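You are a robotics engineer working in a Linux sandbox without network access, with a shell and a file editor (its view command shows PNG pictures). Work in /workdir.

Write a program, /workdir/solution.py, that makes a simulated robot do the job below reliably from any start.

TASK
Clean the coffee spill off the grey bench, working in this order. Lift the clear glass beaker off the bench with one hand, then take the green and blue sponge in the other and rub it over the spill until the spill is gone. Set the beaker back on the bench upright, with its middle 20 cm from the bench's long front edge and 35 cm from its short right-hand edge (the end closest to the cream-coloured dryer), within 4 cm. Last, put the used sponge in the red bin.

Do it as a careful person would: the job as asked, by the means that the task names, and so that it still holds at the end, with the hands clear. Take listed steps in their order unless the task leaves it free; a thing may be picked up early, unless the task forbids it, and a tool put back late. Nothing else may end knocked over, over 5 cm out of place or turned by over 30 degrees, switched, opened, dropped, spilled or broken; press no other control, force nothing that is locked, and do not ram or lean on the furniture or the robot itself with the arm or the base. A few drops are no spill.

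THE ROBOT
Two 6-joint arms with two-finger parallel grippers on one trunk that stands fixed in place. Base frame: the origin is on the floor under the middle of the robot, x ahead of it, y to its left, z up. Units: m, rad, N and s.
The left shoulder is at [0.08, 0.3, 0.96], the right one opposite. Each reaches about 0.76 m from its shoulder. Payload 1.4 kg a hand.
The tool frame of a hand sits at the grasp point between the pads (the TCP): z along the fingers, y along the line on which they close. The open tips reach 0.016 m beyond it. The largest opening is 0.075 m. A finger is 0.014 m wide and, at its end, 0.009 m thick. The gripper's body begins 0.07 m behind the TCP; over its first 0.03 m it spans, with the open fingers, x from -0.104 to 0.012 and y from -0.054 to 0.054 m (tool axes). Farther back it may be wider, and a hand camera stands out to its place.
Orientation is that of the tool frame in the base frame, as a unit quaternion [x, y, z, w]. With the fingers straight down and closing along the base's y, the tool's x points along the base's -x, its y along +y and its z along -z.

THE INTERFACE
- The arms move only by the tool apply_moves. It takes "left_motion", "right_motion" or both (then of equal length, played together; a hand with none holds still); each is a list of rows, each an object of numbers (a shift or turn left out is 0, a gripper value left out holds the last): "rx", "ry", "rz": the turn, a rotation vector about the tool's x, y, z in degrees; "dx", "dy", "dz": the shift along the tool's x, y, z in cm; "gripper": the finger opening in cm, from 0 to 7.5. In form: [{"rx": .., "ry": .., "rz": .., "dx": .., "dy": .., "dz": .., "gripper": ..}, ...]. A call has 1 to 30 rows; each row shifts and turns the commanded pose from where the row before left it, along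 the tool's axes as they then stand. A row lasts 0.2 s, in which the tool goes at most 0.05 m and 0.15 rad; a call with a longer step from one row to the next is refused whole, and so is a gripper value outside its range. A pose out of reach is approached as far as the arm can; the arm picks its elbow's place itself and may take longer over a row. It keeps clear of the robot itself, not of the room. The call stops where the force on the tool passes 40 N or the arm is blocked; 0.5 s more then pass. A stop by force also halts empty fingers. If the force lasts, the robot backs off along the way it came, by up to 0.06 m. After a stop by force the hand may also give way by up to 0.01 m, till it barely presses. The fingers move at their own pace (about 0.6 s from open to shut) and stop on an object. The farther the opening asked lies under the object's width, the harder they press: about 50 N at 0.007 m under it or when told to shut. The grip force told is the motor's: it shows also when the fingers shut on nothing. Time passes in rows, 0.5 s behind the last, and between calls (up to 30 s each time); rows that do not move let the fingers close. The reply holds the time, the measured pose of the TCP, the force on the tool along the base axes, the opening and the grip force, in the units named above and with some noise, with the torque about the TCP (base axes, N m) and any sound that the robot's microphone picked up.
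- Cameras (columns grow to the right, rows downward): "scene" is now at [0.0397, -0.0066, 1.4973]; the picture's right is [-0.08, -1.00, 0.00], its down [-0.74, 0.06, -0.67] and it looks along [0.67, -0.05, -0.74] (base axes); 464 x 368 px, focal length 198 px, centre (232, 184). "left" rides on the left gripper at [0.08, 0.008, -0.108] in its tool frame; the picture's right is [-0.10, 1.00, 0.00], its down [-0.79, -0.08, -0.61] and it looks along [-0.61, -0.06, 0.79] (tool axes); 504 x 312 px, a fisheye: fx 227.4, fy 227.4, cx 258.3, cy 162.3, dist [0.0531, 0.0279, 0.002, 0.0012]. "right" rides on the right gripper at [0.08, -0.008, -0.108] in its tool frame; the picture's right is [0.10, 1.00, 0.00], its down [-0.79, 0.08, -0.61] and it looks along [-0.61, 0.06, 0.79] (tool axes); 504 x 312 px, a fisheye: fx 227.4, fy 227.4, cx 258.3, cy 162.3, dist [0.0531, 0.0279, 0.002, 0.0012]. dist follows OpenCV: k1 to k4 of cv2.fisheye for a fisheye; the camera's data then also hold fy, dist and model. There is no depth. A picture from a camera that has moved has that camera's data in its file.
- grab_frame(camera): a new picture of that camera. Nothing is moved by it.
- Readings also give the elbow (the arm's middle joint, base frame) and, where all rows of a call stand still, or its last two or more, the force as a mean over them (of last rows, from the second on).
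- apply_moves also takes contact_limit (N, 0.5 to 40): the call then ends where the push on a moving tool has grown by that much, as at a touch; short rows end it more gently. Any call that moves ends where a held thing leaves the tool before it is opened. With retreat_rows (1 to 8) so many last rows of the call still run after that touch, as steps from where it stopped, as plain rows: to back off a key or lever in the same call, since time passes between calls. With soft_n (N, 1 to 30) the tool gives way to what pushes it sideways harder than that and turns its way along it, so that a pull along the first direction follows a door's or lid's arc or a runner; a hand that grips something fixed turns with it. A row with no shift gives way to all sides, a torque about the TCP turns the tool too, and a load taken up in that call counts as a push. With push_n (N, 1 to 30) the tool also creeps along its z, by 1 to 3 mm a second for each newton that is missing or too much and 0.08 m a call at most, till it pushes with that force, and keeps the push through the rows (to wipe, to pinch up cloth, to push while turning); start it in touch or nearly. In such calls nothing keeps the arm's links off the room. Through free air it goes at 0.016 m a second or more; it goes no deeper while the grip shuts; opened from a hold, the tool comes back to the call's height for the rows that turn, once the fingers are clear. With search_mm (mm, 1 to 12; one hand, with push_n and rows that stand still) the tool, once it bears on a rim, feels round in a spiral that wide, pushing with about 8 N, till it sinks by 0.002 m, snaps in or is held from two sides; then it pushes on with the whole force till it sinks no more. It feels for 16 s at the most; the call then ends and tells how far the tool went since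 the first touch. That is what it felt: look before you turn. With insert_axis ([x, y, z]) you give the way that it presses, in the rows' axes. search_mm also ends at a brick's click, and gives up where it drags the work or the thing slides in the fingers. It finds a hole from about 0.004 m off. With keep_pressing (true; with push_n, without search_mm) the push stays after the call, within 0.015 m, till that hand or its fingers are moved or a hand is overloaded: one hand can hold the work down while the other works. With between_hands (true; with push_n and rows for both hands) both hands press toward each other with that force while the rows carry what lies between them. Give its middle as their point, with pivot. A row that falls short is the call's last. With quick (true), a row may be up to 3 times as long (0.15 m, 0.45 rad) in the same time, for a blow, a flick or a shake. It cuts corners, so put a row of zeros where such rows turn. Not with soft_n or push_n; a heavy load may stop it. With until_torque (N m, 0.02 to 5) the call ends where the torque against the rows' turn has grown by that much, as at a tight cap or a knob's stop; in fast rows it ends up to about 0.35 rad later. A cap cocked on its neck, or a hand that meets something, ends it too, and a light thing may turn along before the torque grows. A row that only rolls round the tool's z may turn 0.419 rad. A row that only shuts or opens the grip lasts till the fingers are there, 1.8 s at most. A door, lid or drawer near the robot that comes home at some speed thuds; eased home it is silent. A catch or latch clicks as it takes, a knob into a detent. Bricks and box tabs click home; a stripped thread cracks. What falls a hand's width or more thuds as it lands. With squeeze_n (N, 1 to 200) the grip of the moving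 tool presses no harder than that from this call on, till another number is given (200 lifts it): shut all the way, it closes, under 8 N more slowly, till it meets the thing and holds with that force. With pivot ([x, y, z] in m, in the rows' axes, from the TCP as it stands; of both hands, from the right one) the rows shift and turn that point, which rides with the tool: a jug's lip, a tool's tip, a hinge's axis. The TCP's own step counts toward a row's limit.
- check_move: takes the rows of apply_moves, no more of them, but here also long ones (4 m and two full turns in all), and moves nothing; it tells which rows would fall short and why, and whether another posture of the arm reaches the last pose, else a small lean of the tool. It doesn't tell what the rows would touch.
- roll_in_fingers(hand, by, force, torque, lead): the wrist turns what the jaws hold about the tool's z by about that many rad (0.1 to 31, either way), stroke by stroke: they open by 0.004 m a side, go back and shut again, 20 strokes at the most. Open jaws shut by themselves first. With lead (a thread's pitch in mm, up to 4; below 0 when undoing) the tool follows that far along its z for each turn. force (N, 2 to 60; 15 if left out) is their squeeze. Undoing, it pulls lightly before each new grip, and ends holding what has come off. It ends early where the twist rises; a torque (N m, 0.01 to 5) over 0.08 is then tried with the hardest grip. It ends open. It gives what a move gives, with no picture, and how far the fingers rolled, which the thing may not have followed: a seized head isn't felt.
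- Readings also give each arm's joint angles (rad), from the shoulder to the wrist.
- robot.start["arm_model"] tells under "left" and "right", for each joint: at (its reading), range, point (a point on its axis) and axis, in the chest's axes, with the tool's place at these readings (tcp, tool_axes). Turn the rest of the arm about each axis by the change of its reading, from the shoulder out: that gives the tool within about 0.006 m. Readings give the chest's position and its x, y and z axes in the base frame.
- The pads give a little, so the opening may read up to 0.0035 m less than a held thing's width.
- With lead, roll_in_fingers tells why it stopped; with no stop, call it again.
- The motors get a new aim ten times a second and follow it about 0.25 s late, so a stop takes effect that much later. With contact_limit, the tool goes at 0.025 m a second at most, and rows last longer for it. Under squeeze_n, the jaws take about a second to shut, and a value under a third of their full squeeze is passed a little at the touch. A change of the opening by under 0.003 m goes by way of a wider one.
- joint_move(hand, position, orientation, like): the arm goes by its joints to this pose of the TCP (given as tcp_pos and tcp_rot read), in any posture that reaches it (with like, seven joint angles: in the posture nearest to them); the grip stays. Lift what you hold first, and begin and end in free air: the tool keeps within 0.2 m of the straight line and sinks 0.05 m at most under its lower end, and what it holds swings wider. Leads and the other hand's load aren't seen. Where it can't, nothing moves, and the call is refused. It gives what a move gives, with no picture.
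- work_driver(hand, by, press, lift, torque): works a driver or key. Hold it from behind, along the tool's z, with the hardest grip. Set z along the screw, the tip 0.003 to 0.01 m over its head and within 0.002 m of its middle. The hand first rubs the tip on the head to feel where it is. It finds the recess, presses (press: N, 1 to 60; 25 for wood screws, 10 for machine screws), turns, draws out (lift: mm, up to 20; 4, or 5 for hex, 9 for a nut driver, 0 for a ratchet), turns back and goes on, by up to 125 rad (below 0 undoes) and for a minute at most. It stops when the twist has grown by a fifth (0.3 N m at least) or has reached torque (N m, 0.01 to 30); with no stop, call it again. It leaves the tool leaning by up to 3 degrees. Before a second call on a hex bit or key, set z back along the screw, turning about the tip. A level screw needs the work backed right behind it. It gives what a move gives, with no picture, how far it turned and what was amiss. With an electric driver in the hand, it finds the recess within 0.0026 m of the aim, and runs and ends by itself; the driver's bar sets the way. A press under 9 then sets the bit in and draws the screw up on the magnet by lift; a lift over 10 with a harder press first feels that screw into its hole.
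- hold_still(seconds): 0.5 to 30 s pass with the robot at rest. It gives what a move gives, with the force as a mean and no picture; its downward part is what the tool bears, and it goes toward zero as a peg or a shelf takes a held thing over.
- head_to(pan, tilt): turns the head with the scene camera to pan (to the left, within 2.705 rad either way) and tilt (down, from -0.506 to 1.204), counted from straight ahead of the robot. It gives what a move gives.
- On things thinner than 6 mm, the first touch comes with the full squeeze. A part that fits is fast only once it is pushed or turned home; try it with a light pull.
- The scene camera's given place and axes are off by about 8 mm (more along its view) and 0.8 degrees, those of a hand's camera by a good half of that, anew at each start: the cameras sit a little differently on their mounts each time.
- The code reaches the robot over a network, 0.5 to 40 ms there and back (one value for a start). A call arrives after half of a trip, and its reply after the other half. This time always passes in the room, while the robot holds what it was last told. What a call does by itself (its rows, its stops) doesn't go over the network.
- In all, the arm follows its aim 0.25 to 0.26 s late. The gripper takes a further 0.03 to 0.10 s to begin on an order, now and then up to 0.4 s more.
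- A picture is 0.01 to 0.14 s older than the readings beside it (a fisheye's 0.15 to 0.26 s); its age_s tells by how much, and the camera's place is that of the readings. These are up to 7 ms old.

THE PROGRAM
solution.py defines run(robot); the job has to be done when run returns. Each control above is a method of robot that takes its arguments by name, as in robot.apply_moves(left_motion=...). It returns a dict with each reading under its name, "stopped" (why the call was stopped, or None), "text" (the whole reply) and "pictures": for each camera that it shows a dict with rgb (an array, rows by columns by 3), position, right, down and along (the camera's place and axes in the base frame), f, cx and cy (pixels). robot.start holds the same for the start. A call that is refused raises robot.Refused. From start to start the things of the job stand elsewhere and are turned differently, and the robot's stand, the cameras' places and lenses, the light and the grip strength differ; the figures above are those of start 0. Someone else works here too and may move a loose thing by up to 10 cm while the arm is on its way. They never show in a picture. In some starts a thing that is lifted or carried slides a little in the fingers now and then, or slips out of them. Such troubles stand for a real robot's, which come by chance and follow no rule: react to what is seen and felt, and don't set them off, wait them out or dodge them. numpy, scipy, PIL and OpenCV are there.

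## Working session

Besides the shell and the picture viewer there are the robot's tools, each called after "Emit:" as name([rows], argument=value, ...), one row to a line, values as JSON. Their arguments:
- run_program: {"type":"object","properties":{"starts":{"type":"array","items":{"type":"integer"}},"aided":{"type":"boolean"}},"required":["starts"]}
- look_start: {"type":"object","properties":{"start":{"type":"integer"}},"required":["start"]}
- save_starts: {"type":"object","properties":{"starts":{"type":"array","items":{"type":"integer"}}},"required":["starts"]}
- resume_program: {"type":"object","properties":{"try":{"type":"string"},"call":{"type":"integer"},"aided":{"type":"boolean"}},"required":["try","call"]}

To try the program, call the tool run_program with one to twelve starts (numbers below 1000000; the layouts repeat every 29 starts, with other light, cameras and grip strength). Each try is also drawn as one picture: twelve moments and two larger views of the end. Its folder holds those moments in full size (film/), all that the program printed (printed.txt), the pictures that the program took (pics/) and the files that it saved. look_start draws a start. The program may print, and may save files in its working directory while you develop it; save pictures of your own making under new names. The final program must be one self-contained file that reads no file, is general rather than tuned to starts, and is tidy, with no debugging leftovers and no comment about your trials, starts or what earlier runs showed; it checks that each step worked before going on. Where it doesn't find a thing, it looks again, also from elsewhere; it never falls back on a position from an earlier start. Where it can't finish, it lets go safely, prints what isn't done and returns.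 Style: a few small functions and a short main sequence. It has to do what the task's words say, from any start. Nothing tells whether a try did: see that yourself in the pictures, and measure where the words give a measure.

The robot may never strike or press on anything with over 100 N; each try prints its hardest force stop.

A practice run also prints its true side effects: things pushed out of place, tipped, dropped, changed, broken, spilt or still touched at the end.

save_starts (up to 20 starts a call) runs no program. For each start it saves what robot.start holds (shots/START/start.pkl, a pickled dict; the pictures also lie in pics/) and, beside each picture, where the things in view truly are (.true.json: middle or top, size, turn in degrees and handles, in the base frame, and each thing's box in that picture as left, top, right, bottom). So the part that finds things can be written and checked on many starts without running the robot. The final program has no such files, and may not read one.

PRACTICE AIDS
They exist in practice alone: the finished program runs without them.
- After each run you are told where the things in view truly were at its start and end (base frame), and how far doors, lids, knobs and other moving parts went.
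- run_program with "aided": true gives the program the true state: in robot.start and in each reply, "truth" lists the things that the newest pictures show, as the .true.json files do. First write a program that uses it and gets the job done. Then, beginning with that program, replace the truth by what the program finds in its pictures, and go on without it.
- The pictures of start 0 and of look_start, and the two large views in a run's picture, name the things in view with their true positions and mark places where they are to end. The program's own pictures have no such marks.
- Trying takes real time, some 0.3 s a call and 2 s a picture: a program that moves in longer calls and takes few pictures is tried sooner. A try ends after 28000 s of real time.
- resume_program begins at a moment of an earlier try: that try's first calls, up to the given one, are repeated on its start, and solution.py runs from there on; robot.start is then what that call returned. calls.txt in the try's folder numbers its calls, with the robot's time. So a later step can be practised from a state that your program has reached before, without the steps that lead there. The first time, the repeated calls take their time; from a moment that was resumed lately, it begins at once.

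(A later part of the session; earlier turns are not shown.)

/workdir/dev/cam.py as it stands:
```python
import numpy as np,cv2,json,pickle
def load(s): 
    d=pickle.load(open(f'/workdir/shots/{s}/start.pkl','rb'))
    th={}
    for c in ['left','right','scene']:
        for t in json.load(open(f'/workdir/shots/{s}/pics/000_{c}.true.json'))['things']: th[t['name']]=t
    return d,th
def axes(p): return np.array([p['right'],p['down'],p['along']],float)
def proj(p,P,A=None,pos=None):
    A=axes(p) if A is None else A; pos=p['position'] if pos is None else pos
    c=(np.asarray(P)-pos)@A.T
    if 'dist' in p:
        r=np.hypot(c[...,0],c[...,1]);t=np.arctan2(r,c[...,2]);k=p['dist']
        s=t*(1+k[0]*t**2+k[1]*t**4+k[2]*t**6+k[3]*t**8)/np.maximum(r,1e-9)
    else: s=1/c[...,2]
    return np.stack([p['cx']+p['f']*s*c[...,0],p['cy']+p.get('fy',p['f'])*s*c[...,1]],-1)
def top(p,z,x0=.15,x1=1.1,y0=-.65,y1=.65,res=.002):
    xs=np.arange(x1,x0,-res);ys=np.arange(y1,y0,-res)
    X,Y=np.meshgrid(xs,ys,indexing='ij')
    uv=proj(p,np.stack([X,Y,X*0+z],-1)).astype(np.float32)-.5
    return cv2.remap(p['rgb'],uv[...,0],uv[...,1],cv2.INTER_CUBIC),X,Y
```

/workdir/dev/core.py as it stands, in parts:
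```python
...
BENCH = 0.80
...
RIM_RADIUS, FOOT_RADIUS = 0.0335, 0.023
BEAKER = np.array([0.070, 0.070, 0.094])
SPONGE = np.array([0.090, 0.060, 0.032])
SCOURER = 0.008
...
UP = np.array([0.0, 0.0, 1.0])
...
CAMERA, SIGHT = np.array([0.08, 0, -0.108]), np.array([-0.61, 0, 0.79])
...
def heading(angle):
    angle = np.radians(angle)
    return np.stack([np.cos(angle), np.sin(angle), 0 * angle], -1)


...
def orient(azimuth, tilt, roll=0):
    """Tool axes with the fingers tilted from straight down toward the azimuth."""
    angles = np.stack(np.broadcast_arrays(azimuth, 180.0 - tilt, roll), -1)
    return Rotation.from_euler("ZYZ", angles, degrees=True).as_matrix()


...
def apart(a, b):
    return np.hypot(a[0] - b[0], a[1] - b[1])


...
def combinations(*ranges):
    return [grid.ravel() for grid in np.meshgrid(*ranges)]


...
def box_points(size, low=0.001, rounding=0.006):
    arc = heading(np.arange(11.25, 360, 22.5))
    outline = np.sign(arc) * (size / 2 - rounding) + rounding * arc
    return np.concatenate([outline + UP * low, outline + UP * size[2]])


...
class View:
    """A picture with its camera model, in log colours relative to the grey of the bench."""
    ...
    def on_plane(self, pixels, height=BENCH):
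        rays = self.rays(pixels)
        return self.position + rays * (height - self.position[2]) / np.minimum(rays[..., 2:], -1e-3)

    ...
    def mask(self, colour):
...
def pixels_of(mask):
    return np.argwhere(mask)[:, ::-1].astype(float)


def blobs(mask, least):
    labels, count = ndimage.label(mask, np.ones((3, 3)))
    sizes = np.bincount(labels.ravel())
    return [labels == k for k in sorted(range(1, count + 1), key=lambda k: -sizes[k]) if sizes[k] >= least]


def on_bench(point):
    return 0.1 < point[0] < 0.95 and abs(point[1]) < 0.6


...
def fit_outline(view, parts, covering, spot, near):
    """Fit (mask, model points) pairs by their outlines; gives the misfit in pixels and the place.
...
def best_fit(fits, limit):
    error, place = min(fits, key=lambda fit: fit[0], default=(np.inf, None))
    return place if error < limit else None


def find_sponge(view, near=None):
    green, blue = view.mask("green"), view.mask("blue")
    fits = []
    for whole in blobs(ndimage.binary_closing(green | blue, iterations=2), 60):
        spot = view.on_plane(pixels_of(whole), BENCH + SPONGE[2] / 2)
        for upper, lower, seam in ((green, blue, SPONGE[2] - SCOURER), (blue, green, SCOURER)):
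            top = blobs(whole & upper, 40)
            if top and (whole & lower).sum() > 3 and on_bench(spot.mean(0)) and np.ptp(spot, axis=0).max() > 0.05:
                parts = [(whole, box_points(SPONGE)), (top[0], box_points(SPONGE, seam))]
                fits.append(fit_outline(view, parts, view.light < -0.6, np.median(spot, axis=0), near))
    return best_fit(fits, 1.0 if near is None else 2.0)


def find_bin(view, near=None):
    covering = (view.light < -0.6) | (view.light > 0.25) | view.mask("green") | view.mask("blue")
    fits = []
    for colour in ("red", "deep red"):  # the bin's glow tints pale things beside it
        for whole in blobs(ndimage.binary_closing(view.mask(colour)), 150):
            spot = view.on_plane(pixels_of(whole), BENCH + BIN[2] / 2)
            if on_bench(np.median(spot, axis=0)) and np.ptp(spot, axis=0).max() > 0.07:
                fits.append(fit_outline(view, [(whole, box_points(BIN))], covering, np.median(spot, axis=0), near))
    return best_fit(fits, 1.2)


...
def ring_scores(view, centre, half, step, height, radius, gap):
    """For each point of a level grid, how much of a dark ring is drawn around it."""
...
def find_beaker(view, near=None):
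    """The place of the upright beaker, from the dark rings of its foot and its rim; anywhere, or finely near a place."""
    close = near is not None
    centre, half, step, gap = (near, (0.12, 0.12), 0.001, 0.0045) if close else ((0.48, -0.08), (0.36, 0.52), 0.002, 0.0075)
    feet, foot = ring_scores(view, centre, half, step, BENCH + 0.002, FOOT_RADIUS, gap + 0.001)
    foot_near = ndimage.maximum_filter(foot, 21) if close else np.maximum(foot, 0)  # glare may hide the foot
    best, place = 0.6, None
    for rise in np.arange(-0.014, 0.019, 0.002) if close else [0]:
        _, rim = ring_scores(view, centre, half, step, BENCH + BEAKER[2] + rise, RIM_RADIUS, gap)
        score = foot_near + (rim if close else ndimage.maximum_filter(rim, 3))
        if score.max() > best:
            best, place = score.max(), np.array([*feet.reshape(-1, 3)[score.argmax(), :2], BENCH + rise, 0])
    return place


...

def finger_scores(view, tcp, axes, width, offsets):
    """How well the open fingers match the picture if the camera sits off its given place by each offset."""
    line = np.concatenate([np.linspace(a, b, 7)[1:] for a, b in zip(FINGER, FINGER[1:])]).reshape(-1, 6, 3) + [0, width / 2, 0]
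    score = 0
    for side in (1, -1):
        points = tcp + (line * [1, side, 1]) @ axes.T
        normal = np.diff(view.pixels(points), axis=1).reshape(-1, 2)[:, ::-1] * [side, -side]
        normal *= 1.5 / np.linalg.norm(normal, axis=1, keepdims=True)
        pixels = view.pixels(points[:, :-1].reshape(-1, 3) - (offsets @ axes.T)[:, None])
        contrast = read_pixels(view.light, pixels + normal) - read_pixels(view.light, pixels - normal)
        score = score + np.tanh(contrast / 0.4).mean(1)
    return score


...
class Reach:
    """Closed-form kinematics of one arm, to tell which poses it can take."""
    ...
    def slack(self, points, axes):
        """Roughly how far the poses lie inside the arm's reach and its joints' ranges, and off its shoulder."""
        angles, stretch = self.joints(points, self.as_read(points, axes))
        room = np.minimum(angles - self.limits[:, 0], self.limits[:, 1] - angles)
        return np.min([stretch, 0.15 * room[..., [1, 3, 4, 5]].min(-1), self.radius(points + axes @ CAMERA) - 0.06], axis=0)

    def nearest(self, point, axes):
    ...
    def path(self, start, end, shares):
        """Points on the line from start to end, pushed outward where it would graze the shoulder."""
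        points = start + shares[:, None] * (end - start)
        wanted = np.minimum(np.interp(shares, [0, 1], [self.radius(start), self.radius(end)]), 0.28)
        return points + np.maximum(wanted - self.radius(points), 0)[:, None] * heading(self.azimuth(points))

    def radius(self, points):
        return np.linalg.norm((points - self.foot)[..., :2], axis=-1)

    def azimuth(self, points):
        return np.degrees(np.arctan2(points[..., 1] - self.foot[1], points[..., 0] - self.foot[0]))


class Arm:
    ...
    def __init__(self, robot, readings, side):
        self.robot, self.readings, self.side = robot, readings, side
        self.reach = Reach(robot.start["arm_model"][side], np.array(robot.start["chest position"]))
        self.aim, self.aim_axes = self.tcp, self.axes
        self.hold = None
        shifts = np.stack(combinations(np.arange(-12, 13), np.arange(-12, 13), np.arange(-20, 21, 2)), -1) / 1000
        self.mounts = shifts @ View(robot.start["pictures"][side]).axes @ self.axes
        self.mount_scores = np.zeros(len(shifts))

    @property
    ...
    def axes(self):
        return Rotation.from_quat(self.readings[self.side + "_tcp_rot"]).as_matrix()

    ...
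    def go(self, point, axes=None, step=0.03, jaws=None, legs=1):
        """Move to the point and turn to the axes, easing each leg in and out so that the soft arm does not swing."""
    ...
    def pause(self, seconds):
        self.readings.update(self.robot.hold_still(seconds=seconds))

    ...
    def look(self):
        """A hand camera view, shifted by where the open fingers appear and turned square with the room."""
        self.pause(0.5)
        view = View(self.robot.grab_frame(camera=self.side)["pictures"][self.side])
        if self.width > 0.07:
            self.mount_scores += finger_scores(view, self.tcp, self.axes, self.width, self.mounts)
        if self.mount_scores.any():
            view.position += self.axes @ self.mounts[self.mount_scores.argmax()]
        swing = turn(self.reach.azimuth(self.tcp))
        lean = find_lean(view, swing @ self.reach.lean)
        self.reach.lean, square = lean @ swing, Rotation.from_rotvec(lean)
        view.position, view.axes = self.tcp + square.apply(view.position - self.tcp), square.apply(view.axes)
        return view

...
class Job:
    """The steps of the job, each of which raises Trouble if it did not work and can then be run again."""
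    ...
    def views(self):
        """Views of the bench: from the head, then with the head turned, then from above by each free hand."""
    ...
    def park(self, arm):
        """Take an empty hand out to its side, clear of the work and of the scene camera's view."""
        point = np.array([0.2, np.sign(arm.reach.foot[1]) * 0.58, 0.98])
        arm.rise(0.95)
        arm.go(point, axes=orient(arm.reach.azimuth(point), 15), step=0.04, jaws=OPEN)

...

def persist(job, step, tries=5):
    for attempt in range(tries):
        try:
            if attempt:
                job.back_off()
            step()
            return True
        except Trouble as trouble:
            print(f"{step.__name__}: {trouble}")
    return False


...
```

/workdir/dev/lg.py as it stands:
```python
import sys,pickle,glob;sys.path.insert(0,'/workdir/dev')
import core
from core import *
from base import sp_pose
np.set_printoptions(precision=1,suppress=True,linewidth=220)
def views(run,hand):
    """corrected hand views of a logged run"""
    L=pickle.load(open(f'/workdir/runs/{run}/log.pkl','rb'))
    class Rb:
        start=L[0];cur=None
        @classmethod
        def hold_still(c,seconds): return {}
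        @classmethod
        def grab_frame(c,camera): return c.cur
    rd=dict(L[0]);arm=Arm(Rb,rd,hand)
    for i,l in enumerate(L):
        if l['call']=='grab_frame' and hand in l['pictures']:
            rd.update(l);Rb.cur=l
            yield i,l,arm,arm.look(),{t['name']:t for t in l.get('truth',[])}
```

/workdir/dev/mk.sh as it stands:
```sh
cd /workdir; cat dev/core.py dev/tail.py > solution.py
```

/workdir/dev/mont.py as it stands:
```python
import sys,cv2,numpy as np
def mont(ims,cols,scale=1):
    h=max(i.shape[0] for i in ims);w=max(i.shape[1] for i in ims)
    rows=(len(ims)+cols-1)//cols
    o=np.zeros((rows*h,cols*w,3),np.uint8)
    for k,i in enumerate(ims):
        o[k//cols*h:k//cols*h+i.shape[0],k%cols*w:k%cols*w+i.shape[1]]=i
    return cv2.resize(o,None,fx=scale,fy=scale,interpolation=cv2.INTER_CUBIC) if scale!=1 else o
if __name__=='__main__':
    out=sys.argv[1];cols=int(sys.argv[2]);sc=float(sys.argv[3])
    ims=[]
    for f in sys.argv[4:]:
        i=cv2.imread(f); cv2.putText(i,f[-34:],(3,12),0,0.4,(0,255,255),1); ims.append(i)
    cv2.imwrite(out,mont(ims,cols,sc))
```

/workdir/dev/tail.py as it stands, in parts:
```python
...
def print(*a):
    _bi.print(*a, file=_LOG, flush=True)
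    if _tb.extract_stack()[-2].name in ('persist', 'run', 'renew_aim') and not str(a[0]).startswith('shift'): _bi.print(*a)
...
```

```bash
cd /workdir && python3 - <<'E'
p='dev/core.py';s=open(p).read()
def rep(a,b):
    global s
    assert s.count(a)==1,(s.count(a),a)
    s=s.replace(a,b)
rep('''    feet, foot = ring_scores(view, centre, half, step, BENCH + 0.002, FOOT_RADIUS, gap + 0.001)
    foot_near = ndimage.maximum_filter(foot, 21) if close else np.maximum(foot, 0)  # glare may hide the foot
    best, place = 0.6, None
    for rise in np.arange(-0.014, 0.019, 0.002) if close else [0]:
        _, rim = ring_scores(view, centre, half, step, BENCH + BEAKER[2] + rise, RIM_RADIUS, gap)
        score = foot_near + (rim if close else ndimage.maximum_filter(rim, 3))
''','''    best, place = 0.6, None
    for rise in np.arange(-0.014, 0.017, 0.002) if close else [0]:
        feet, foot = ring_scores(view, centre, half, step, BENCH + 0.002 + rise, FOOT_RADIUS, gap + 0.001)
        _, rim = ring_scores(view, centre, half, step, BENCH + BEAKER[2] + rise, RIM_RADIUS, gap)
        foot = np.maximum(foot, 0)  # glare may hide the foot
        score = rim + ndimage.maximum_filter(foot, 5) if close else foot + ndimage.maximum_filter(rim, 3)
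''')
rep('''        shifts = np.stack(combinations(np.arange(-12, 13), np.arange(-12, 13), np.arange(-20, 21, 2)), -1) / 1000
        self.mounts = shifts @ View(robot.start["pictures"][side]).axes @ self.axes
        self.mount_scores = np.zeros(len(shifts))
''','''        view = View(robot.start["pictures"][side])
        shifts = np.stack(combinations(np.arange(-12, 13), np.arange(-12, 13), np.arange(-20, 21, 2)), -1) / 1000
        self.mounts = shifts @ view.axes @ self.axes  # places where the camera may truly sit, from its given one
        self.mount_scores = finger_scores(view, self, self.mounts) - ((shifts / [0.025, 0.025, 0.044]) ** 2).sum(1)
''')
rep('''        if self.width > 0.07:
            self.mount_scores += finger_scores(view, self.tcp, self.axes, self.width, self.mounts)
        if self.mount_scores.any():
            view.position += self.axes @ self.mounts[self.mount_scores.argmax()]
''','''        if not self.hold:
            self.mount_scores += finger_scores(view, self, self.mounts)
        view.position += self.axes @ self.mounts[self.mount_scores.argmax()]
''')
rep('''def finger_scores(view, tcp, axes, width, offsets):''','''def finger_scores(view, arm, offsets):''')
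rep("+ [0, width / 2, 0]","+ [0, arm.width / 2, 0]")
rep("points = tcp + (line * [1, side, 1]) @ axes.T","points = arm.tcp + (line * [1, side, 1]) @ arm.axes.T")
rep("(offsets @ axes.T)[:, None])","(offsets @ arm.axes.T)[:, None])")
open(p,'w').write(s)
E
cat dev/core.py > solution.py; cat >> solution.py <<'E'

def run(robot):
    import pickle
    job=Job(robot);arm=job.right;rng=np.random.default_rng(0);out=[]
    job.park(job.left);job.park(arm)
    arm.go(np.array([.42,-.25,.97]),axes=orient(10,25));arm.pause(.5)
    for k in range(500):
        p=np.array([rng.uniform(.17,.3),rng.uniform(-.42,0),rng.choice([.872,.93])])
        az=arm.reach.azimuth(p)+rng.uniform(-60,60);t=rng.choice([25,35]);R=orient(az,t)
        if arm.reach.slack(p,R)<-.02: continue
        w=p+.12*heading(arm.reach.azimuth(p))+.03*UP
        A=arm.aim_axes;keys=("dx","dy","dz","rx","ry","rz")
        rows=[dict(zip(keys,map(float,[*(100*(w-arm.aim)@A),*np.degrees(Rotation.from_matrix(A.T@R).as_rotvec())]))),dict(zip(keys,map(float,100*(p-w)@R)))]
        o=robot.check_move(right_motion=rows)
        out.append((p,az,t,o['text']))
    pickle.dump((out,robot.start),open('probe.pkl','wb'))
E
```

```text
(no output)
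```

Emit:
run_program(starts=[1], aided=true)

```text
start 1: the program ran to its end; ended at 29 s after 489 calls; force stops 0; side effects: none; picture: runs/031_start1/film.png
truly, at the start (base frame, m): lab beaker middle [0.236, -0.171, 0.847], turned 53.0 degrees; sponge middle [0.3, 0.201, 0.816]; reject bin middle [0.518, 0.249, 0.825], turned -31.0 degrees; antistatic brush middle [0.446, -0.15, 0.817], turned -20.0 degrees; alcohol spray bottle middle [0.55, -0.32, 0.912], turned 110.0 degrees; alcohol spray bottle trigger middle [0.56, -0.349, 0.98], turned to -0.0 degrees (shut 0.0, open 20.0); pass bin middle [0.54, 0.565, 0.825], turned -90.0 degrees; dryer power switch middle [0.73, 0.145, 0.956], turned to 0.0 degrees (shut 0.0, open 90.0); dryer drawer middle [0.715, 0.06, 0.849], slid to 0.0 (shut 0.0, open 0.16); dryer heat switch middle [0.73, 0.06, 0.956], turned to 0.0 degrees (shut 0.0, open 90.0)
truly, at the end (base frame, m): lab beaker middle [0.236, -0.171, 0.847], turned 53.0 degrees; sponge middle [0.3, 0.201, 0.816]; reject bin middle [0.518, 0.249, 0.825], turned -31.0 degrees; alcohol spray bottle middle [0.55, -0.32, 0.912], turned 110.0 degrees; antistatic brush middle [0.446, -0.15, 0.817], turned -20.0 degrees; pass bin middle [0.54, 0.565, 0.825], turned -90.0 degrees; dryer start button middle [0.73, -0.025, 0.946], slid to -0.0 (shut 0.0, open 0.004); lid middle [0.8, -0.18, 0.906], turned -90.0 degrees; drying salt tub middle [0.8, -0.18, 0.854], turned -90.0 degrees; dryer heat switch middle [0.73, 0.06, 0.956], turned to 0.0 degrees (shut 0.0, open 90.0); dryer drawer middle [0.715, 0.06, 0.849], slid to 0.0 (shut 0.0, open 0.16)
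truly, parts that move: alcohol spray bottle trigger turns from 0 (shut) to 20 (open) degrees: -0 at the start, -0 to -0 on the way, -0 at the end; dryer power switch turns from 0 (shut) to 90 (open) degrees: 0 at the start, 0 to 0 on the way, 0 at the end; dryer drawer slides from 0 (shut) to 160 (open) mm: 0 at the start, 0 to 0 on the way, 0 at the end; dryer heat switch turns from 0 (shut) to 90 (open) degrees: 0 at the start, 0 to 0 on the way, 0 at the end; dryer start button slides from 0 (shut) to 4 (open) mm: -0 at the start, -0 to -0 on the way, -0 at the end
```

```bash
cd /workdir/dev && cat > t39.py <<'E'
from lg import *
import re,collections
np.set_printoptions(precision=3)
out,st=pickle.load(open('../runs/031_start1/probe.pkl','rb'))
re_=Reach(st['arm_model']['right'],np.array(st['chest position']));print(re_.foot)
print(collections.Counter(re.sub(r'[\d.]+','#',t)[:150] for *_,t in out).most_common(6))
rows=[]
for p,az,t,tx in out:
    R=orient(az,t);cam=p+R@CAMERA;bad='short by' in tx
    m=re.findall(r'row (\d): ([^;]*); short by ([\d.]+)',tx)
    rows.append((re_.slack(p,R),re_.radius(cam),bad,p,az-re_.azimuth(p),t,cam,m))
for r in sorted(rows,key=lambda r:-r[0]):
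    if r[2] and r[0]>0: print('sl %.3f camr %.3f'%r[:2],r[3],'sw %.0f t %d'%r[4:6],'cam',r[6],[(a,b[-12:],c) for a,b,c in r[7]])
E
python3 t39.py | head -70
```

```text
[ 0.06 -0.3   0.96]
[('every row is in reach', 401), ("right hand would fall short: row # (row #: the arm would meet the robot's body; short by # m and # rad; no clear posture reaches the last pose from he", 82)]
sl 0.166 camr 0.231 [ 0.189 -0.011  0.872] sw 39 t 35 cam [ 0.221 -0.135  0.915] [('2', "robot's body", '0.009')]
sl 0.159 camr 0.220 [ 0.196 -0.013  0.872] sw 27 t 25 cam [ 0.2   -0.131  0.936] [('2', "robot's body", '0.016')]
sl 0.156 camr 0.216 [ 0.186 -0.028  0.872] sw 39 t 35 cam [ 0.217 -0.151  0.915] [('2', "robot's body", '0.009')]
sl 0.146 camr 0.229 [ 0.189 -0.054  0.872] sw 55 t 35 cam [ 0.247 -0.168  0.915] [('2', "robot's body", '0.004')]
sl 0.145 camr 0.220 [ 0.172 -0.057  0.872] sw 55 t 35 cam [ 0.236 -0.168  0.915] [('2', "robot's body", '0.004')]
sl 0.140 camr 0.200 [ 0.173 -0.004  0.872] sw -5 t 25 cam [ 0.122 -0.11   0.936] [('2', "robot's body", '0.022')]
sl 0.139 camr 0.199 [ 0.197 -0.045  0.872] sw 32 t 25 cam [ 0.205 -0.163  0.936] [('2', "robot's body", '0.015')]
sl 0.136 camr 0.205 [ 0.204 -0.088  0.872] sw 51 t 25 cam [ 0.239 -0.2    0.936] [('2', "robot's body", '0.008')]
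sl 0.127 camr 0.187 [ 0.194 -0.016  0.872] sw -2 t 35 cam [ 0.135 -0.129  0.915] [('2', "robot's body", '0.018')]
sl 0.124 camr 0.184 [ 0.188 -0.124  0.872] sw 58 t 35 cam [ 0.235 -0.243  0.915] [('2', "robot's body", '0.009')]
sl 0.122 camr 0.182 [ 0.183 -0.036  0.872] sw -18 t 25 cam [ 0.102 -0.123  0.936] [('2', "robot's body", '0.021')]
sl 0.119 camr 0.179 [ 0.171 -0.091  0.872] sw -47 t 25 cam [ 0.057 -0.121  0.936] [('2', "robot's body", '0.009')]
sl 0.115 camr 0.175 [ 0.181 -0.052  0.872] sw -29 t 35 cam [ 0.077 -0.126  0.915] [('2', "robot's body", '0.015')]
sl 0.105 camr 0.165 [ 0.181 -0.07   0.872] sw -31 t 35 cam [ 0.072 -0.136  0.915] [('2', "robot's body", '0.009')]
sl 0.095 camr 0.155 [ 0.178 -0.069  0.872] sw -21 t 25 cam [ 0.091 -0.148  0.936] [('2', "robot's body", '0.022')]
sl 0.093 camr 0.153 [ 0.176 -0.08   0.872] sw 30 t 35 cam [ 0.182 -0.207  0.915] [('2', "robot's body", '0.016')]
sl 0.093 camr 0.153 [ 0.192 -0.066  0.872] sw 7 t 25 cam [ 0.148 -0.175  0.936] [('2', "robot's body", '0.023')]
sl 0.084 camr 0.144 [ 0.175 -0.079  0.872] sw 20 t 25 cam [ 0.159 -0.196  0.936] [('2', "robot's body", '0.022')]
sl 0.079 camr 0.139 [ 0.2   -0.106  0.872] sw 27 t 35 cam [ 0.181 -0.232  0.915] [('2', "robot's body", '0.014')]
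sl 0.067 camr 0.127 [ 0.171 -0.113  0.872] sw -28 t 25 cam [ 0.069 -0.174  0.936] [('2', "robot's body", '0.024')]
sl 0.063 camr 0.123 [ 0.172 -0.217  0.872] sw 57 t 25 cam [ 0.178 -0.335  0.936] [('2', "robot's body", '0.018')]
sl 0.061 camr 0.121 [ 0.185 -0.218  0.872] sw 51 t 35 cam [ 0.173 -0.345  0.915] [('2', "robot's body", '0.019')]
sl 0.058 camr 0.118 [ 0.19  -0.296  0.872] sw -54 t 35 cam [ 0.112 -0.195  0.915] [('2', "robot's body", '0.009')]
sl 0.057 camr 0.117 [ 0.196 -0.261  0.872] sw 53 t 25 cam [ 0.153 -0.371  0.936] [('2', "robot's body", '0.013')]
sl 0.047 camr 0.107 [ 0.178 -0.115  0.872] sw -13 t 25 cam [ 0.094 -0.198  0.936] [('2', "robot's body", '0.024')]
sl 0.044 camr 0.108 [ 0.176 -0.308  0.93 ] sw -55 t 25 cam [ 0.115 -0.207  0.994] [('2', "robot's body", '0.011')]
sl 0.039 camr 0.099 [ 0.179 -0.412  0.872] sw -37 t 35 cam [ 0.158 -0.287  0.915] [('2', "robot's body", '0.011')]
sl 0.038 camr 0.098 [ 0.172 -0.121  0.872] sw 18 t 35 cam [ 0.14  -0.244  0.915] [('2', "robot's body", '0.021')]
sl 0.035 camr 0.095 [ 0.177 -0.32   0.872] sw 45 t 35 cam [ 0.074 -0.394  0.915] [('2', "robot's body", '0.018')]
sl 0.028 camr 0.088 [ 0.172 -0.183  0.872] sw 32 t 25 cam [ 0.148 -0.299  0.936] [('2', "robot's body", '0.023')]
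sl 0.028 camr 0.088 [ 0.182 -0.318  0.93 ] sw 41 t 35 cam [ 0.074 -0.387  0.973] [('2', "robot's body", '0.004')]
sl 0.026 camr 0.086 [ 0.175 -0.339  0.872] sw -40 t 35 cam [ 0.109 -0.229  0.915] [('2', "robot's body", '0.019')]
sl 0.026 camr 0.086 [ 0.217 -0.178  0.93 ] sw -17 t 35 cam [ 0.098 -0.223  0.973] [('2', "robot's body", '0.01')]
sl 0.023 camr 0.083 [ 0.184 -0.406  0.872] sw -30 t 35 cam [ 0.142 -0.286  0.915] [('2', "robot's body", '0.017')]
sl 0.023 camr 0.083 [ 0.193 -0.22   0.872] sw 32 t 35 cam [ 0.136 -0.334  0.915] [('2', "robot's body", '0.013')]
sl 0.022 camr 0.082 [ 0.231 -0.181  0.93 ] sw 5 t 35 cam [ 0.133 -0.263  0.973] [('2', "robot's body", '0.009')]
sl 0.022 camr 0.082 [ 0.181 -0.144  0.93 ] sw -15 t 35 cam [ 0.079 -0.22   0.973] [('2', "robot's body", '0.017')]
sl 0.019 camr 0.079 [ 0.184 -0.158  0.872] sw 14 t 25 cam [ 0.13  -0.262  0.936] [('2', "robot's body", '0.023')]
sl 0.018 camr 0.078 [ 0.176 -0.282  0.872] sw -39 t 25 cam [ 0.074 -0.223  0.936] [('2', "robot's body", '0.012')]
sl 0.018 camr 0.078 [ 0.184 -0.156  0.93 ] sw -17 t 35 cam [ 0.076 -0.224  0.973] [('2', "robot's body", '0.02')]
sl 0.017 camr 0.077 [ 0.244 -0.285  0.93 ] sw -19 t 35 cam [ 0.121 -0.252  0.973] [('2', "robot's body", '0.019')]
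sl 0.017 camr 0.077 [ 0.193 -0.248  0.872] sw -33 t 25 cam [ 0.077 -0.225  0.936] [('2', "robot's body", '0.004')]
sl 0.017 camr 0.077 [ 0.258 -0.265  0.872] sw 8 t 35 cam [ 0.137 -0.304  0.915] [('2', "robot's body", '0.009')]
sl 0.014 camr 0.074 [ 0.244 -0.245  0.872] sw 2 t 25 cam [ 0.132 -0.283  0.936] [('2', "robot's body", '0.021')]
sl 0.013 camr 0.073 [ 0.238 -0.383  0.93 ] sw 9 t 35 cam [ 0.116 -0.347  0.973] [('2', "robot's body", '0.016')]
sl 0.012 camr 0.072 [ 0.21  -0.323  0.872] sw -28 t 35 cam [ 0.108 -0.246  0.915] [('2', "robot's body", '0.013')]
sl 0.012 camr 0.072 [ 0.196 -0.227  0.872] sw 26 t 25 cam [ 0.128 -0.323  0.936] [('2', "robot's body", '0.007')]
sl 0.012 camr 0.072 [ 0.258 -0.286  0.872] sw -5 t 35 cam [ 0.13  -0.285  0.915] [('2', "robot's body", '0.017')]
sl 0.011 camr 0.071 [ 0.234 -0.349  0.872] sw 14 t 25 cam [ 0.116 -0.344  0.936] [('2', "robot's body", '0.015')]
sl 0.009 camr 0.069 [ 0.232 -0.24   0.93 ] sw 10 t 25 cam [ 0.129 -0.298  0.994] [('2', "robot's body", '0.004')]
sl 0.008 camr 0.068 [ 0.246 -0.242  0.93 ] sw 4 t 35 cam [ 0.127 -0.288  0.973] [('2', "robot's body", '0.023')]
sl 0.007 camr 0.067 [ 0.187 -0.266  0.872] sw -31 t 25 cam [ 0.073 -0.234  0.936] [('2', "robot's body", '0.026')]
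sl 0.005 camr 0.065 [ 0.21  -0.184  0.872] sw -7 t 35 cam [ 0.1   -0.249  0.915] [('2', "robot's body", '0.026')]
sl 0.004 camr 0.064 [ 0.188 -0.386  0.93 ] sw -23 t 25 cam [ 0.123 -0.287  0.994] [('2', "robot's body", '0.009')]
sl 0.003 camr 0.063 [ 0.198 -0.271  0.872] sw -26 t 25 cam [ 0.084 -0.242  0.936] [('2', "robot's body", '0.039')]
sl 0.000 camr 0.060 [ 0.218 -0.401  0.872] sw 3 t 35 cam [ 0.108 -0.337  0.915] [('2', "robot's body", '0.029')]
```

```bash
cd /workdir && python3 - <<'E'
p='dev/core.py';s=open(p).read()
def rep(a,b):
    global s
    assert s.count(a)==1,(s.count(a),a)
    s=s.replace(a,b)
rep('''inside the arm's reach and its joints' ranges, and off its shoulder."""''','''inside the arm's reach and its joints' ranges, and off the robot's body."""''')
rep('''        return np.min([stretch, 0.15 * room[..., [1, 3, 4, 5]].min(-1), self.radius(points + axes @ CAMERA) - 0.06], axis=0)
''','''        off_shoulder = self.radius(points + axes @ CAMERA) - 0.085
        off_trunk = points[..., 0] - 0.205 + np.maximum(points[..., 2] - 0.88, 0)
        return np.min([stretch, 0.15 * room[..., [1, 3, 4, 5]].min(-1), off_shoulder, off_trunk], axis=0)
''')
open(p,'w').write(s)
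E
cd dev; python3 t39.py | grep -c ^sl; python3 t39.py | head -12; cd ..; python3 dev/t13.py | cut -c1-200 | head -12; python3 dev/mont.py v/a.png 2 1.6 $(ls runs/030_start1/pics/*_scene.png | tail -6 | head -4)
```

```text
3
[ 0.06 -0.3   0.96]
[('every row is in reach', 401), ("right hand would fall short: row # (row #: the arm would meet the robot's body; short by # m and # rad; no clear posture reaches the last pose from he", 82)]
sl 0.021 camr 0.108 [ 0.176 -0.308  0.93 ] sw -55 t 25 cam [ 0.115 -0.207  0.994] [('2', "robot's body", '0.011')]
sl 0.003 camr 0.088 [ 0.182 -0.318  0.93 ] sw 41 t 35 cam [ 0.074 -0.387  0.973] [('2', "robot's body", '0.004')]
sl 0.001 camr 0.086 [ 0.217 -0.178  0.93 ] sw -17 t 35 cam [ 0.098 -0.223  0.973] [('2', "robot's body", '0.01')]Traceback (most recent call last):
  File "/workdir/dev/t13.py", line 18, in <module>
    vw,h,p,R,t,_=plan_pinch(j.right,b,mark,ob);o+='pinch r %.2f sw %4.0f t %.1f side %2d sl %3.0f cl %3.0f'%(apart(b,j.right.reach.foot),eul(R)[0]-j.right.reach.azimuth(b),t,np.sign((p-b[:3])@R[:,1]),1000*j.right.reach.slack(p+LIFT*UP,R),1000*clearance(p[None],R[None],.8,ob)[0])
                 ~~~~~~~~~~^^^^^^^^^^^^^^^^^^^
  File "/workdir/dev/core.py", line 614, in plan_pinch
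    at_mark = arm.reach.slack(mark + (height + LIFT / 2) * UP, orient(arm.reach.azimuth(mark), tilt))
  File "/workdir/dev/core.py", line 420, in slack
    return np.min([stretch, 0.15 * room[..., [1, 3, 4, 5]].min(-1), off_shoulder, off_trunk], axis=0)
           ~~~~~~^^^^^^^^^^^^^^^^^^^^^^^^^^^^^^^^^^^^^^^^^^^^^^^^^^^^^^^^^^^^^^^^^^^^^^^^^^^^^^^^^^^^
    return _wrapreduction(a, np.minimum, 'min', axis, None, out,
                          keepdims=keepdims, initial=initial, where=where)
    return ufunc.reduce(obj, axis, dtype, out, **passkwargs)
           ~~~~~~~~~~~~^^^^^^^^^^^^^^^^^^^^^^^^^^^^^^^^^^^^^
ValueError: setting an array element with a sequence. The requested array has an inhomogeneous shape after 1 dimensions. The detected shape was (4,) + inhomogeneous part.
```

View /workdir/v/a.png

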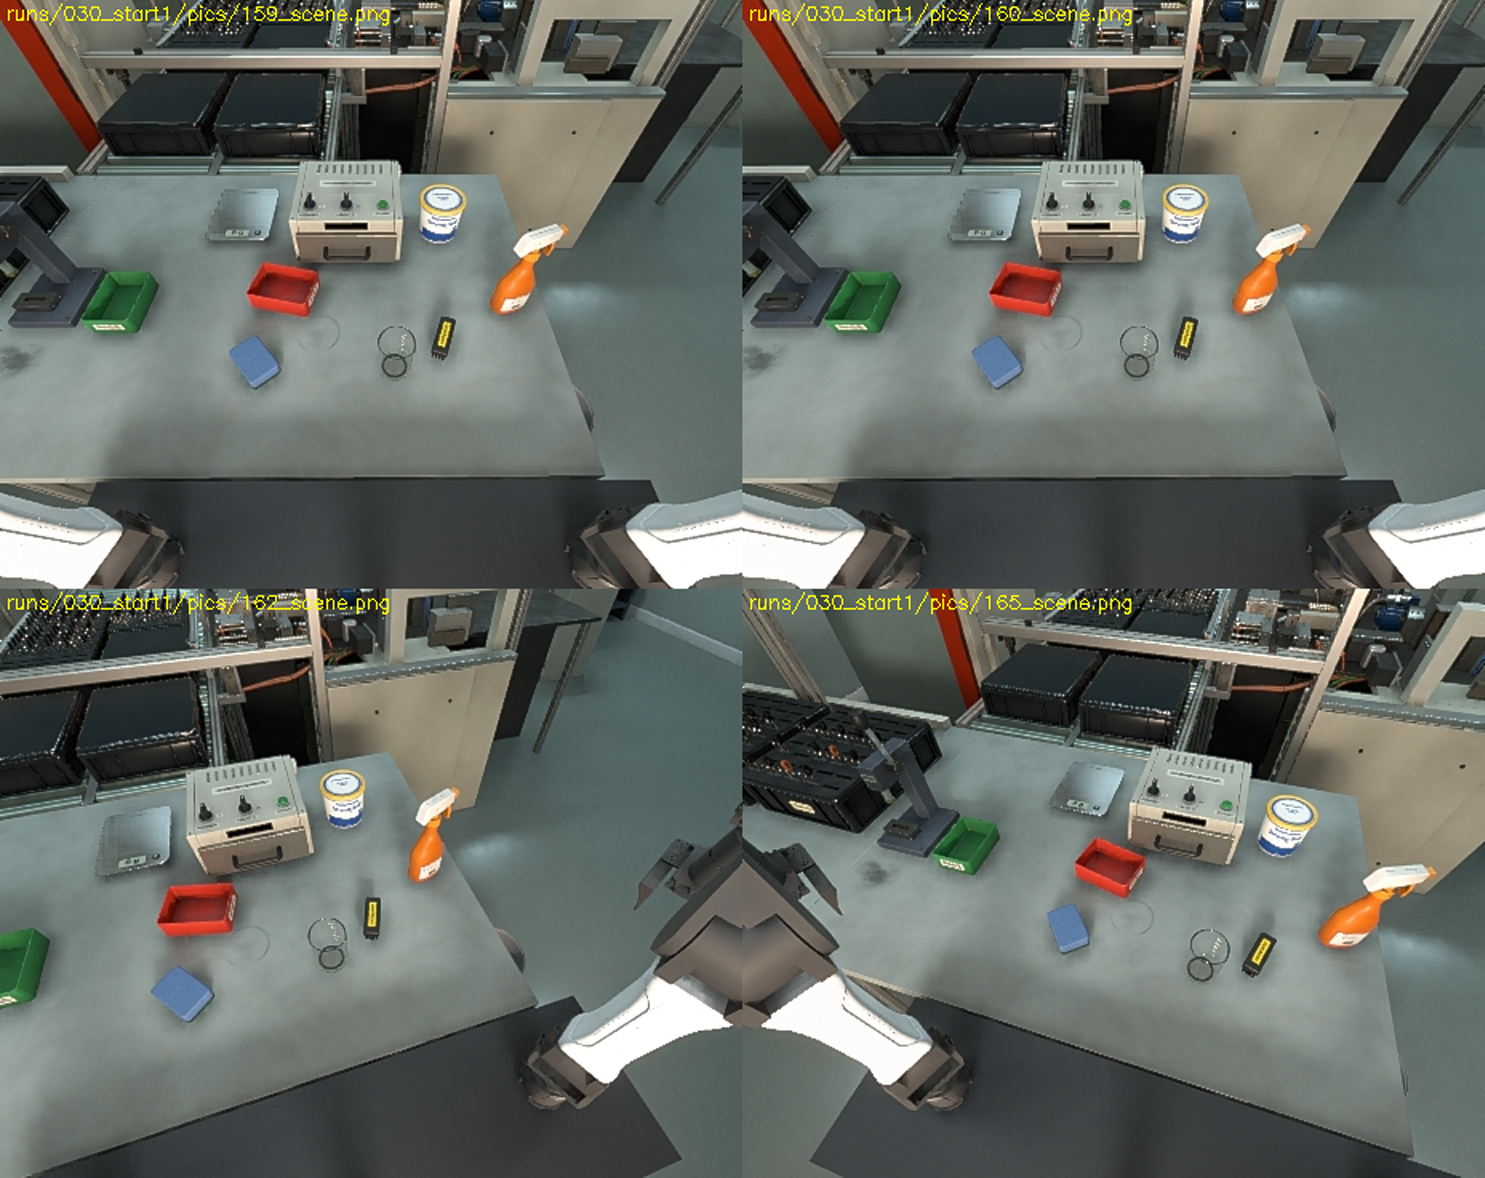

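```bash
cd /workdir && python3 - <<'E'
p='dev/core.py';s=open(p).read()
def rep(a,b):
    global s
    assert s.count(a)==1,(s.count(a),a)
    s=s.replace(a,b)
rep("return np.min([stretch, 0.15 * room[..., [1, 3, 4, 5]].min(-1), off_shoulder, off_trunk], axis=0)","return np.minimum(np.min([stretch, 0.15 * room[..., [1, 3, 4, 5]].min(-1), off_shoulder], axis=0), off_stand)")
rep("off_trunk = ","off_stand = ")
a=s.index("def find_sponge");b=s.index("def find_bin")
s=s[:a]+'''def find_sponge(view, near=None):
    """The place of the sponge: green side up, or else blue side up."""
    green, blue = view.mask("green"), view.mask("blue")
    for upper, seam in ((green, SPONGE[2] - SCOURER), (blue, SCOURER)):
        fits = []
        for whole in blobs(ndimage.binary_closing(green | blue, iterations=2), 60):
            spot = view.on_plane(pixels_of(whole), BENCH + SPONGE[2] / 2)
            top = blobs(whole & upper, whole.sum() / 4)
            if top and (whole & blue).sum() > 3 and on_bench(spot.mean(0)) and np.ptp(spot, axis=0).max() > 0.05:
                parts = [(whole, box_points(SPONGE)), (top[0], box_points(SPONGE, seam))]
                fits.append(fit_outline(view, parts, view.light < -0.6, np.median(spot, axis=0), near))
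        place = best_fit(fits, 1.0 if near is None else 2.0)
        if place is not None:
            return place


'''+s[b:]
open(p,'w').write(s)
E
python3 dev/t13.py | cut -c1-200 | head -4; cd dev; cat > t40.py <<'E'
from lg import *
import os
from multiprocessing import Pool
def allfits(view,near=None):
    green, blue = view.mask("green"), view.mask("blue");o=[]
    for n,upper, seam in (('G',green, SPONGE[2] - SCOURER), ('B',blue, SCOURER)):
        for whole in blobs(ndimage.binary_closing(green | blue, iterations=2), 60):
            spot = view.on_plane(pixels_of(whole), BENCH + SPONGE[2] / 2)
            top = blobs(whole & upper, whole.sum() / 4)
            if top and (whole & blue).sum() > 3 and on_bench(spot.mean(0)) and np.ptp(spot, axis=0).max() > 0.05:
                parts = [(whole, box_points(SPONGE)), (top[0], box_points(SPONGE, seam))]
                o.append((n,top[0].sum()/whole.sum(),*fit_outline(view, parts, view.light < -0.6, np.median(spot, axis=0), near)))
    return o
def f(r):
    L=pickle.load(open(f'/workdir/runs/{r}/log.pkl','rb'));o=r
    for i,l in enumerate(L):
        if l['call']=='grab_frame' and 'scene' in l['pictures'] and 'take_sponge' in l['where']:
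            t=[t for t in l['truth'] if t['name']=='sponge'][0]['centre']
            o+=' | S%d '%i+', '.join('%s %.2f e%.2f d%.0f'%(n,s,e,1000*apart(p,t)) for n,s,e,p in allfits(View(l['pictures']['scene'])))
    for i,l,arm,v,th in views(r,'left'):
        if arm.width>.07 and 'sponge' in th:
            t=th['sponge']['centre']
            o+=' | H%d '%i+', '.join('%s %.2f e%.2f d%.0f'%(n,s,e,1000*apart(p,t)) for n,s,e,p in allfits(v,np.array([*t[:2],.8,0])))
    return o
rs=[os.path.basename(r) for r in sorted(glob.glob('../runs/*')) if os.path.exists(r+'/log.pkl') and os.path.basename(r)>'018' and '029' not in r]
with Pool(2) as p: print('\n'.join(p.map(f,rs)))
E
OMP_NUM_THREADS=1 python3 t40.py
```

```text
 0 [ 0.58 -0.1 ] pinch r 0.36 sw  -10 t 27.5 side  1 sl 143 cl  53 | sponge r 0.39 sw   41 t 39.0 sl 149 cl  12 | drop r 0.65 sw    0 t 45 roll   0 z 0.870 m [20. 15.] sl  16 cl  14 0.5s
 1 [ 0.38 -0.05] pinch r 0.22 sw  -20 t 25.0 side  1 sl  52 cl  53 | sponge r 0.26 sw   96 t 30.0 sl  15 cl  11 | drop r 0.46 sw   60 t 30 roll  -8 z 0.870 m [21. 16.] sl  65 cl  12 0.5s
 2 [ 0.5  -0.03] pinch r 0.35 sw  -10 t 25.0 side  1 sl 135 cl  53 | sponge r 0.37 sw  -11 t 30.0 sl 146 cl  11 | drop r 0.58 sw   22 t 25 roll -68 z 0.880 m [18. 15.] sl   7 cl  12 0.4s
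 3 [ 0.58 -0.01] pinch r 0.42 sw  -10 t 35.0 side  1 sl 137 cl  54 | sponge r 0.40 sw  -44 t 30.0 sl 119 cl  11 | drop r 0.59 sw   -0 t 35 roll   0 z 0.870 m [21. 16.] sl  16 cl  14 0.5s
018_start1 | S20 G 0.81 e0.56 d3, B 1.00 e1.04 d626 | H24 G 0.79 e1.18 d3 | H27 G 0.73 e1.04 d5, B 0.26 e0.78 d2
018_start11 | S20 G 0.88 e4.15 d568, G 0.86 e0.61 d19 | H25 G 0.71 e0.59 d11, B 0.28 e1.59 d13, B 1.00 e2.83 d27 | H28 G 0.60 e0.82 d13, B 0.38 e1.76 d15, B 0.99 e2.16 d13
018_start16 | S19 G 0.85 e0.43 d9 | H23 G 0.58 e0.81 d7, B 0.40 e1.68 d13 | H26 G 0.50 e0.86 d9, B 0.49 e2.14 d13
018_start25 | S42 G 0.82 e0.27 d14 | H46 G 0.77 e0.87 d4 | H49 G 0.71 e0.96 d6, B 0.28 e1.55 d10
018_start4 | S21 G 0.82 e0.34 d8 | H26 G 0.61 e1.21 d4, B 0.36 e1.39 d9 | H29 G 0.53 e1.43 d8, B 0.43 e2.03 d11
019_start37 | S19 G 0.79 e0.42 d5, B 1.00 e1.04 d646 | H23 G 0.77 e0.89 d5 | H26 G 0.72 e0.94 d4, B 0.26 e1.35 d8
019_start38 | S24 G 0.74 e0.35 d13, B 1.00 e1.11 d682 | H28 G 0.79 e0.80 d5 | H31 G 0.72 e0.97 d3, B 0.26 e1.13 d8
019_start40 | S20 G 0.80 e0.36 d1 | H25 G 0.70 e0.51 d13, B 0.28 e1.27 d15, B 1.00 e1.98 d21 | H28 G 0.59 e0.89 d14, B 0.40 e2.22 d17, B 1.00 e2.53 d8
019_start41 | H36 G 0.79 e0.33 d1 | H58 G 0.79 e0.33 d1 | H80 G 0.79 e0.33 d1 | H102 G 0.79 e0.33 d1
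019_start46 | S22 G 0.75 e0.41 d15 | H26 G 0.76 e0.89 d5 | H29 G 0.72 e1.13 d4, B 0.27 e1.29 d8
019_start48 | S19 G 0.79 e0.30 d18 | H23 G 0.69 e0.87 d6, G 0.99 e1.85 d126, B 0.29 e1.30 d11 | H26 G 0.65 e0.98 d7, B 0.34 e1.31 d12
019_start52 | S19 G 0.85 e0.43 d8, B 0.95 e1.22 d670 | H24 G 0.74 e1.03 d3, B 1.00 e1.66 d85 | H27 G 0.70 e0.81 d3, B 0.28 e1.09 d3, B 1.00 e1.70 d71
019_start53 | S23 G 0.83 e0.39 d26, B 0.99 e1.19 d597 | H27 G 0.73 e0.86 d14, B 0.25 e1.51 d18 | H30 G 0.70 e0.87 d10, B 0.29 e1.55 d14
019_start54 | S21 G 0.76 e0.40 d16, B 1.00 e1.16 d657 | H25 G 0.82 e0.94 d3 | H28 G 0.74 e0.88 d3
019_start55 | S22 G 0.83 e0.36 d22, B 1.00 e1.25 d614 | H26 G 0.80 e0.77 d3, B 1.00 e2.06 d47 | H29 G 0.73 e1.08 d3, B 0.25 e1.31 d7, B 1.00 e2.04 d45
019_start56 | S32 G 0.74 e0.60 d11, B 1.00 e1.10 d664 | H36 G 0.88 e1.01 d8 | H39 G 0.73 e1.04 d9, B 0.25 e1.26 d13, B 0.96 einf d46
019_start57 | S19 G 0.83 e0.39 d10, B 1.00 e1.11 d490 | H23 G 0.76 e0.78 d5, B 1.00 e2.25 d88 | H27 G 0.68 e0.69 d4, B 0.30 e1.78 d8, B 1.00 e2.57 d86
028_start41 | S22 G 0.77 e0.39 d5 | H26 G 0.70 e0.99 d7, B 0.28 e1.14 d6 | H29 G 0.67 e1.08 d8, B 0.31 e0.98 d6
028_start46 | S22 G 0.76 e0.40 d14 | H26 G 0.76 e0.92 d5 | H29 G 0.71 e0.91 d4, B 0.27 e1.42 d8
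028_start53 | S21 G 0.82 e0.38 d26, B 0.99 e0.98 d596 | H25 G 0.76 e0.85 d13 | H28 G 0.70 e0.85 d10, B 0.28 e1.60 d14
028_start56 | S25 G 0.73 e0.58 d11, B 1.00 e1.02 d664 | H29 G 0.87 e1.08 d8 | H33 G 0.72 e1.05 d9, B 0.27 e1.32 d13
030_start1 | S39 G 0.82 e0.55 d3, B 1.00 e1.13 d629 | S131 B 1.00 e0.71 d3, B 1.00 e1.15 d585 | S133 B 1.00 e0.78 d1, B 1.00 e1.06 d583 | S136 B 1.00 e0.70 d5, B 1.00 e0.94 d584 | H43 G 0.78 e1.15 d3 | H46 G 0.72 e1.16 d5, B 0.26 e0.79 d3 | H140 B 1.00 e2.77 d199 | H149 B 0.94 e0.92 d3 | H152 B 0.92 e0.90 d3
030_start24 | S22 G 0.83 e0.38 d17, B 1.00 e1.05 d651 | H26 G 0.77 e0.90 d10 | H29 G 0.70 e0.78 d11, B 0.29 e1.66 d14
030_start3 | S23 G 0.82 e0.27 d13 | S79 G 0.89 e0.54 d12 | H27 G 0.80 e0.99 d6 | H30 G 0.73 e1.03 d6, B 0.25 e1.29 d10 | H83 G 0.79 e0.80 d4 | H87 G 0.71 e0.91 d3, B 0.27 e1.32 d8
```

```bash
cd /workdir && python3 - <<'E'
p='dev/core.py';s=open(p).read()
def rep(a,b):
    global s
    assert s.count(a)==1,(s.count(a),a)
    s=s.replace(a,b)
rep('''def on_bench(point):
    return 0.1 < point[0] < 0.95 and abs(point[1]) < 0.6
''','''def on_bench(point, depth=0.95):
    return 0.1 < point[0] < depth and abs(point[1]) < 0.6
''')
rep("(whole & blue).sum() > 3 and on_bench(spot.mean(0)) and","(whole & blue).sum() > 3 and on_bench(spot.mean(0), 0.76) and")
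rep("def persist(job, step, tries=5):","def persist(job, step, tries=6):")
open(p,'w').write(s)
E
sh dev/mk.sh; cp dev/core.py dev/core_v6.py
```

```text
(no output)
```

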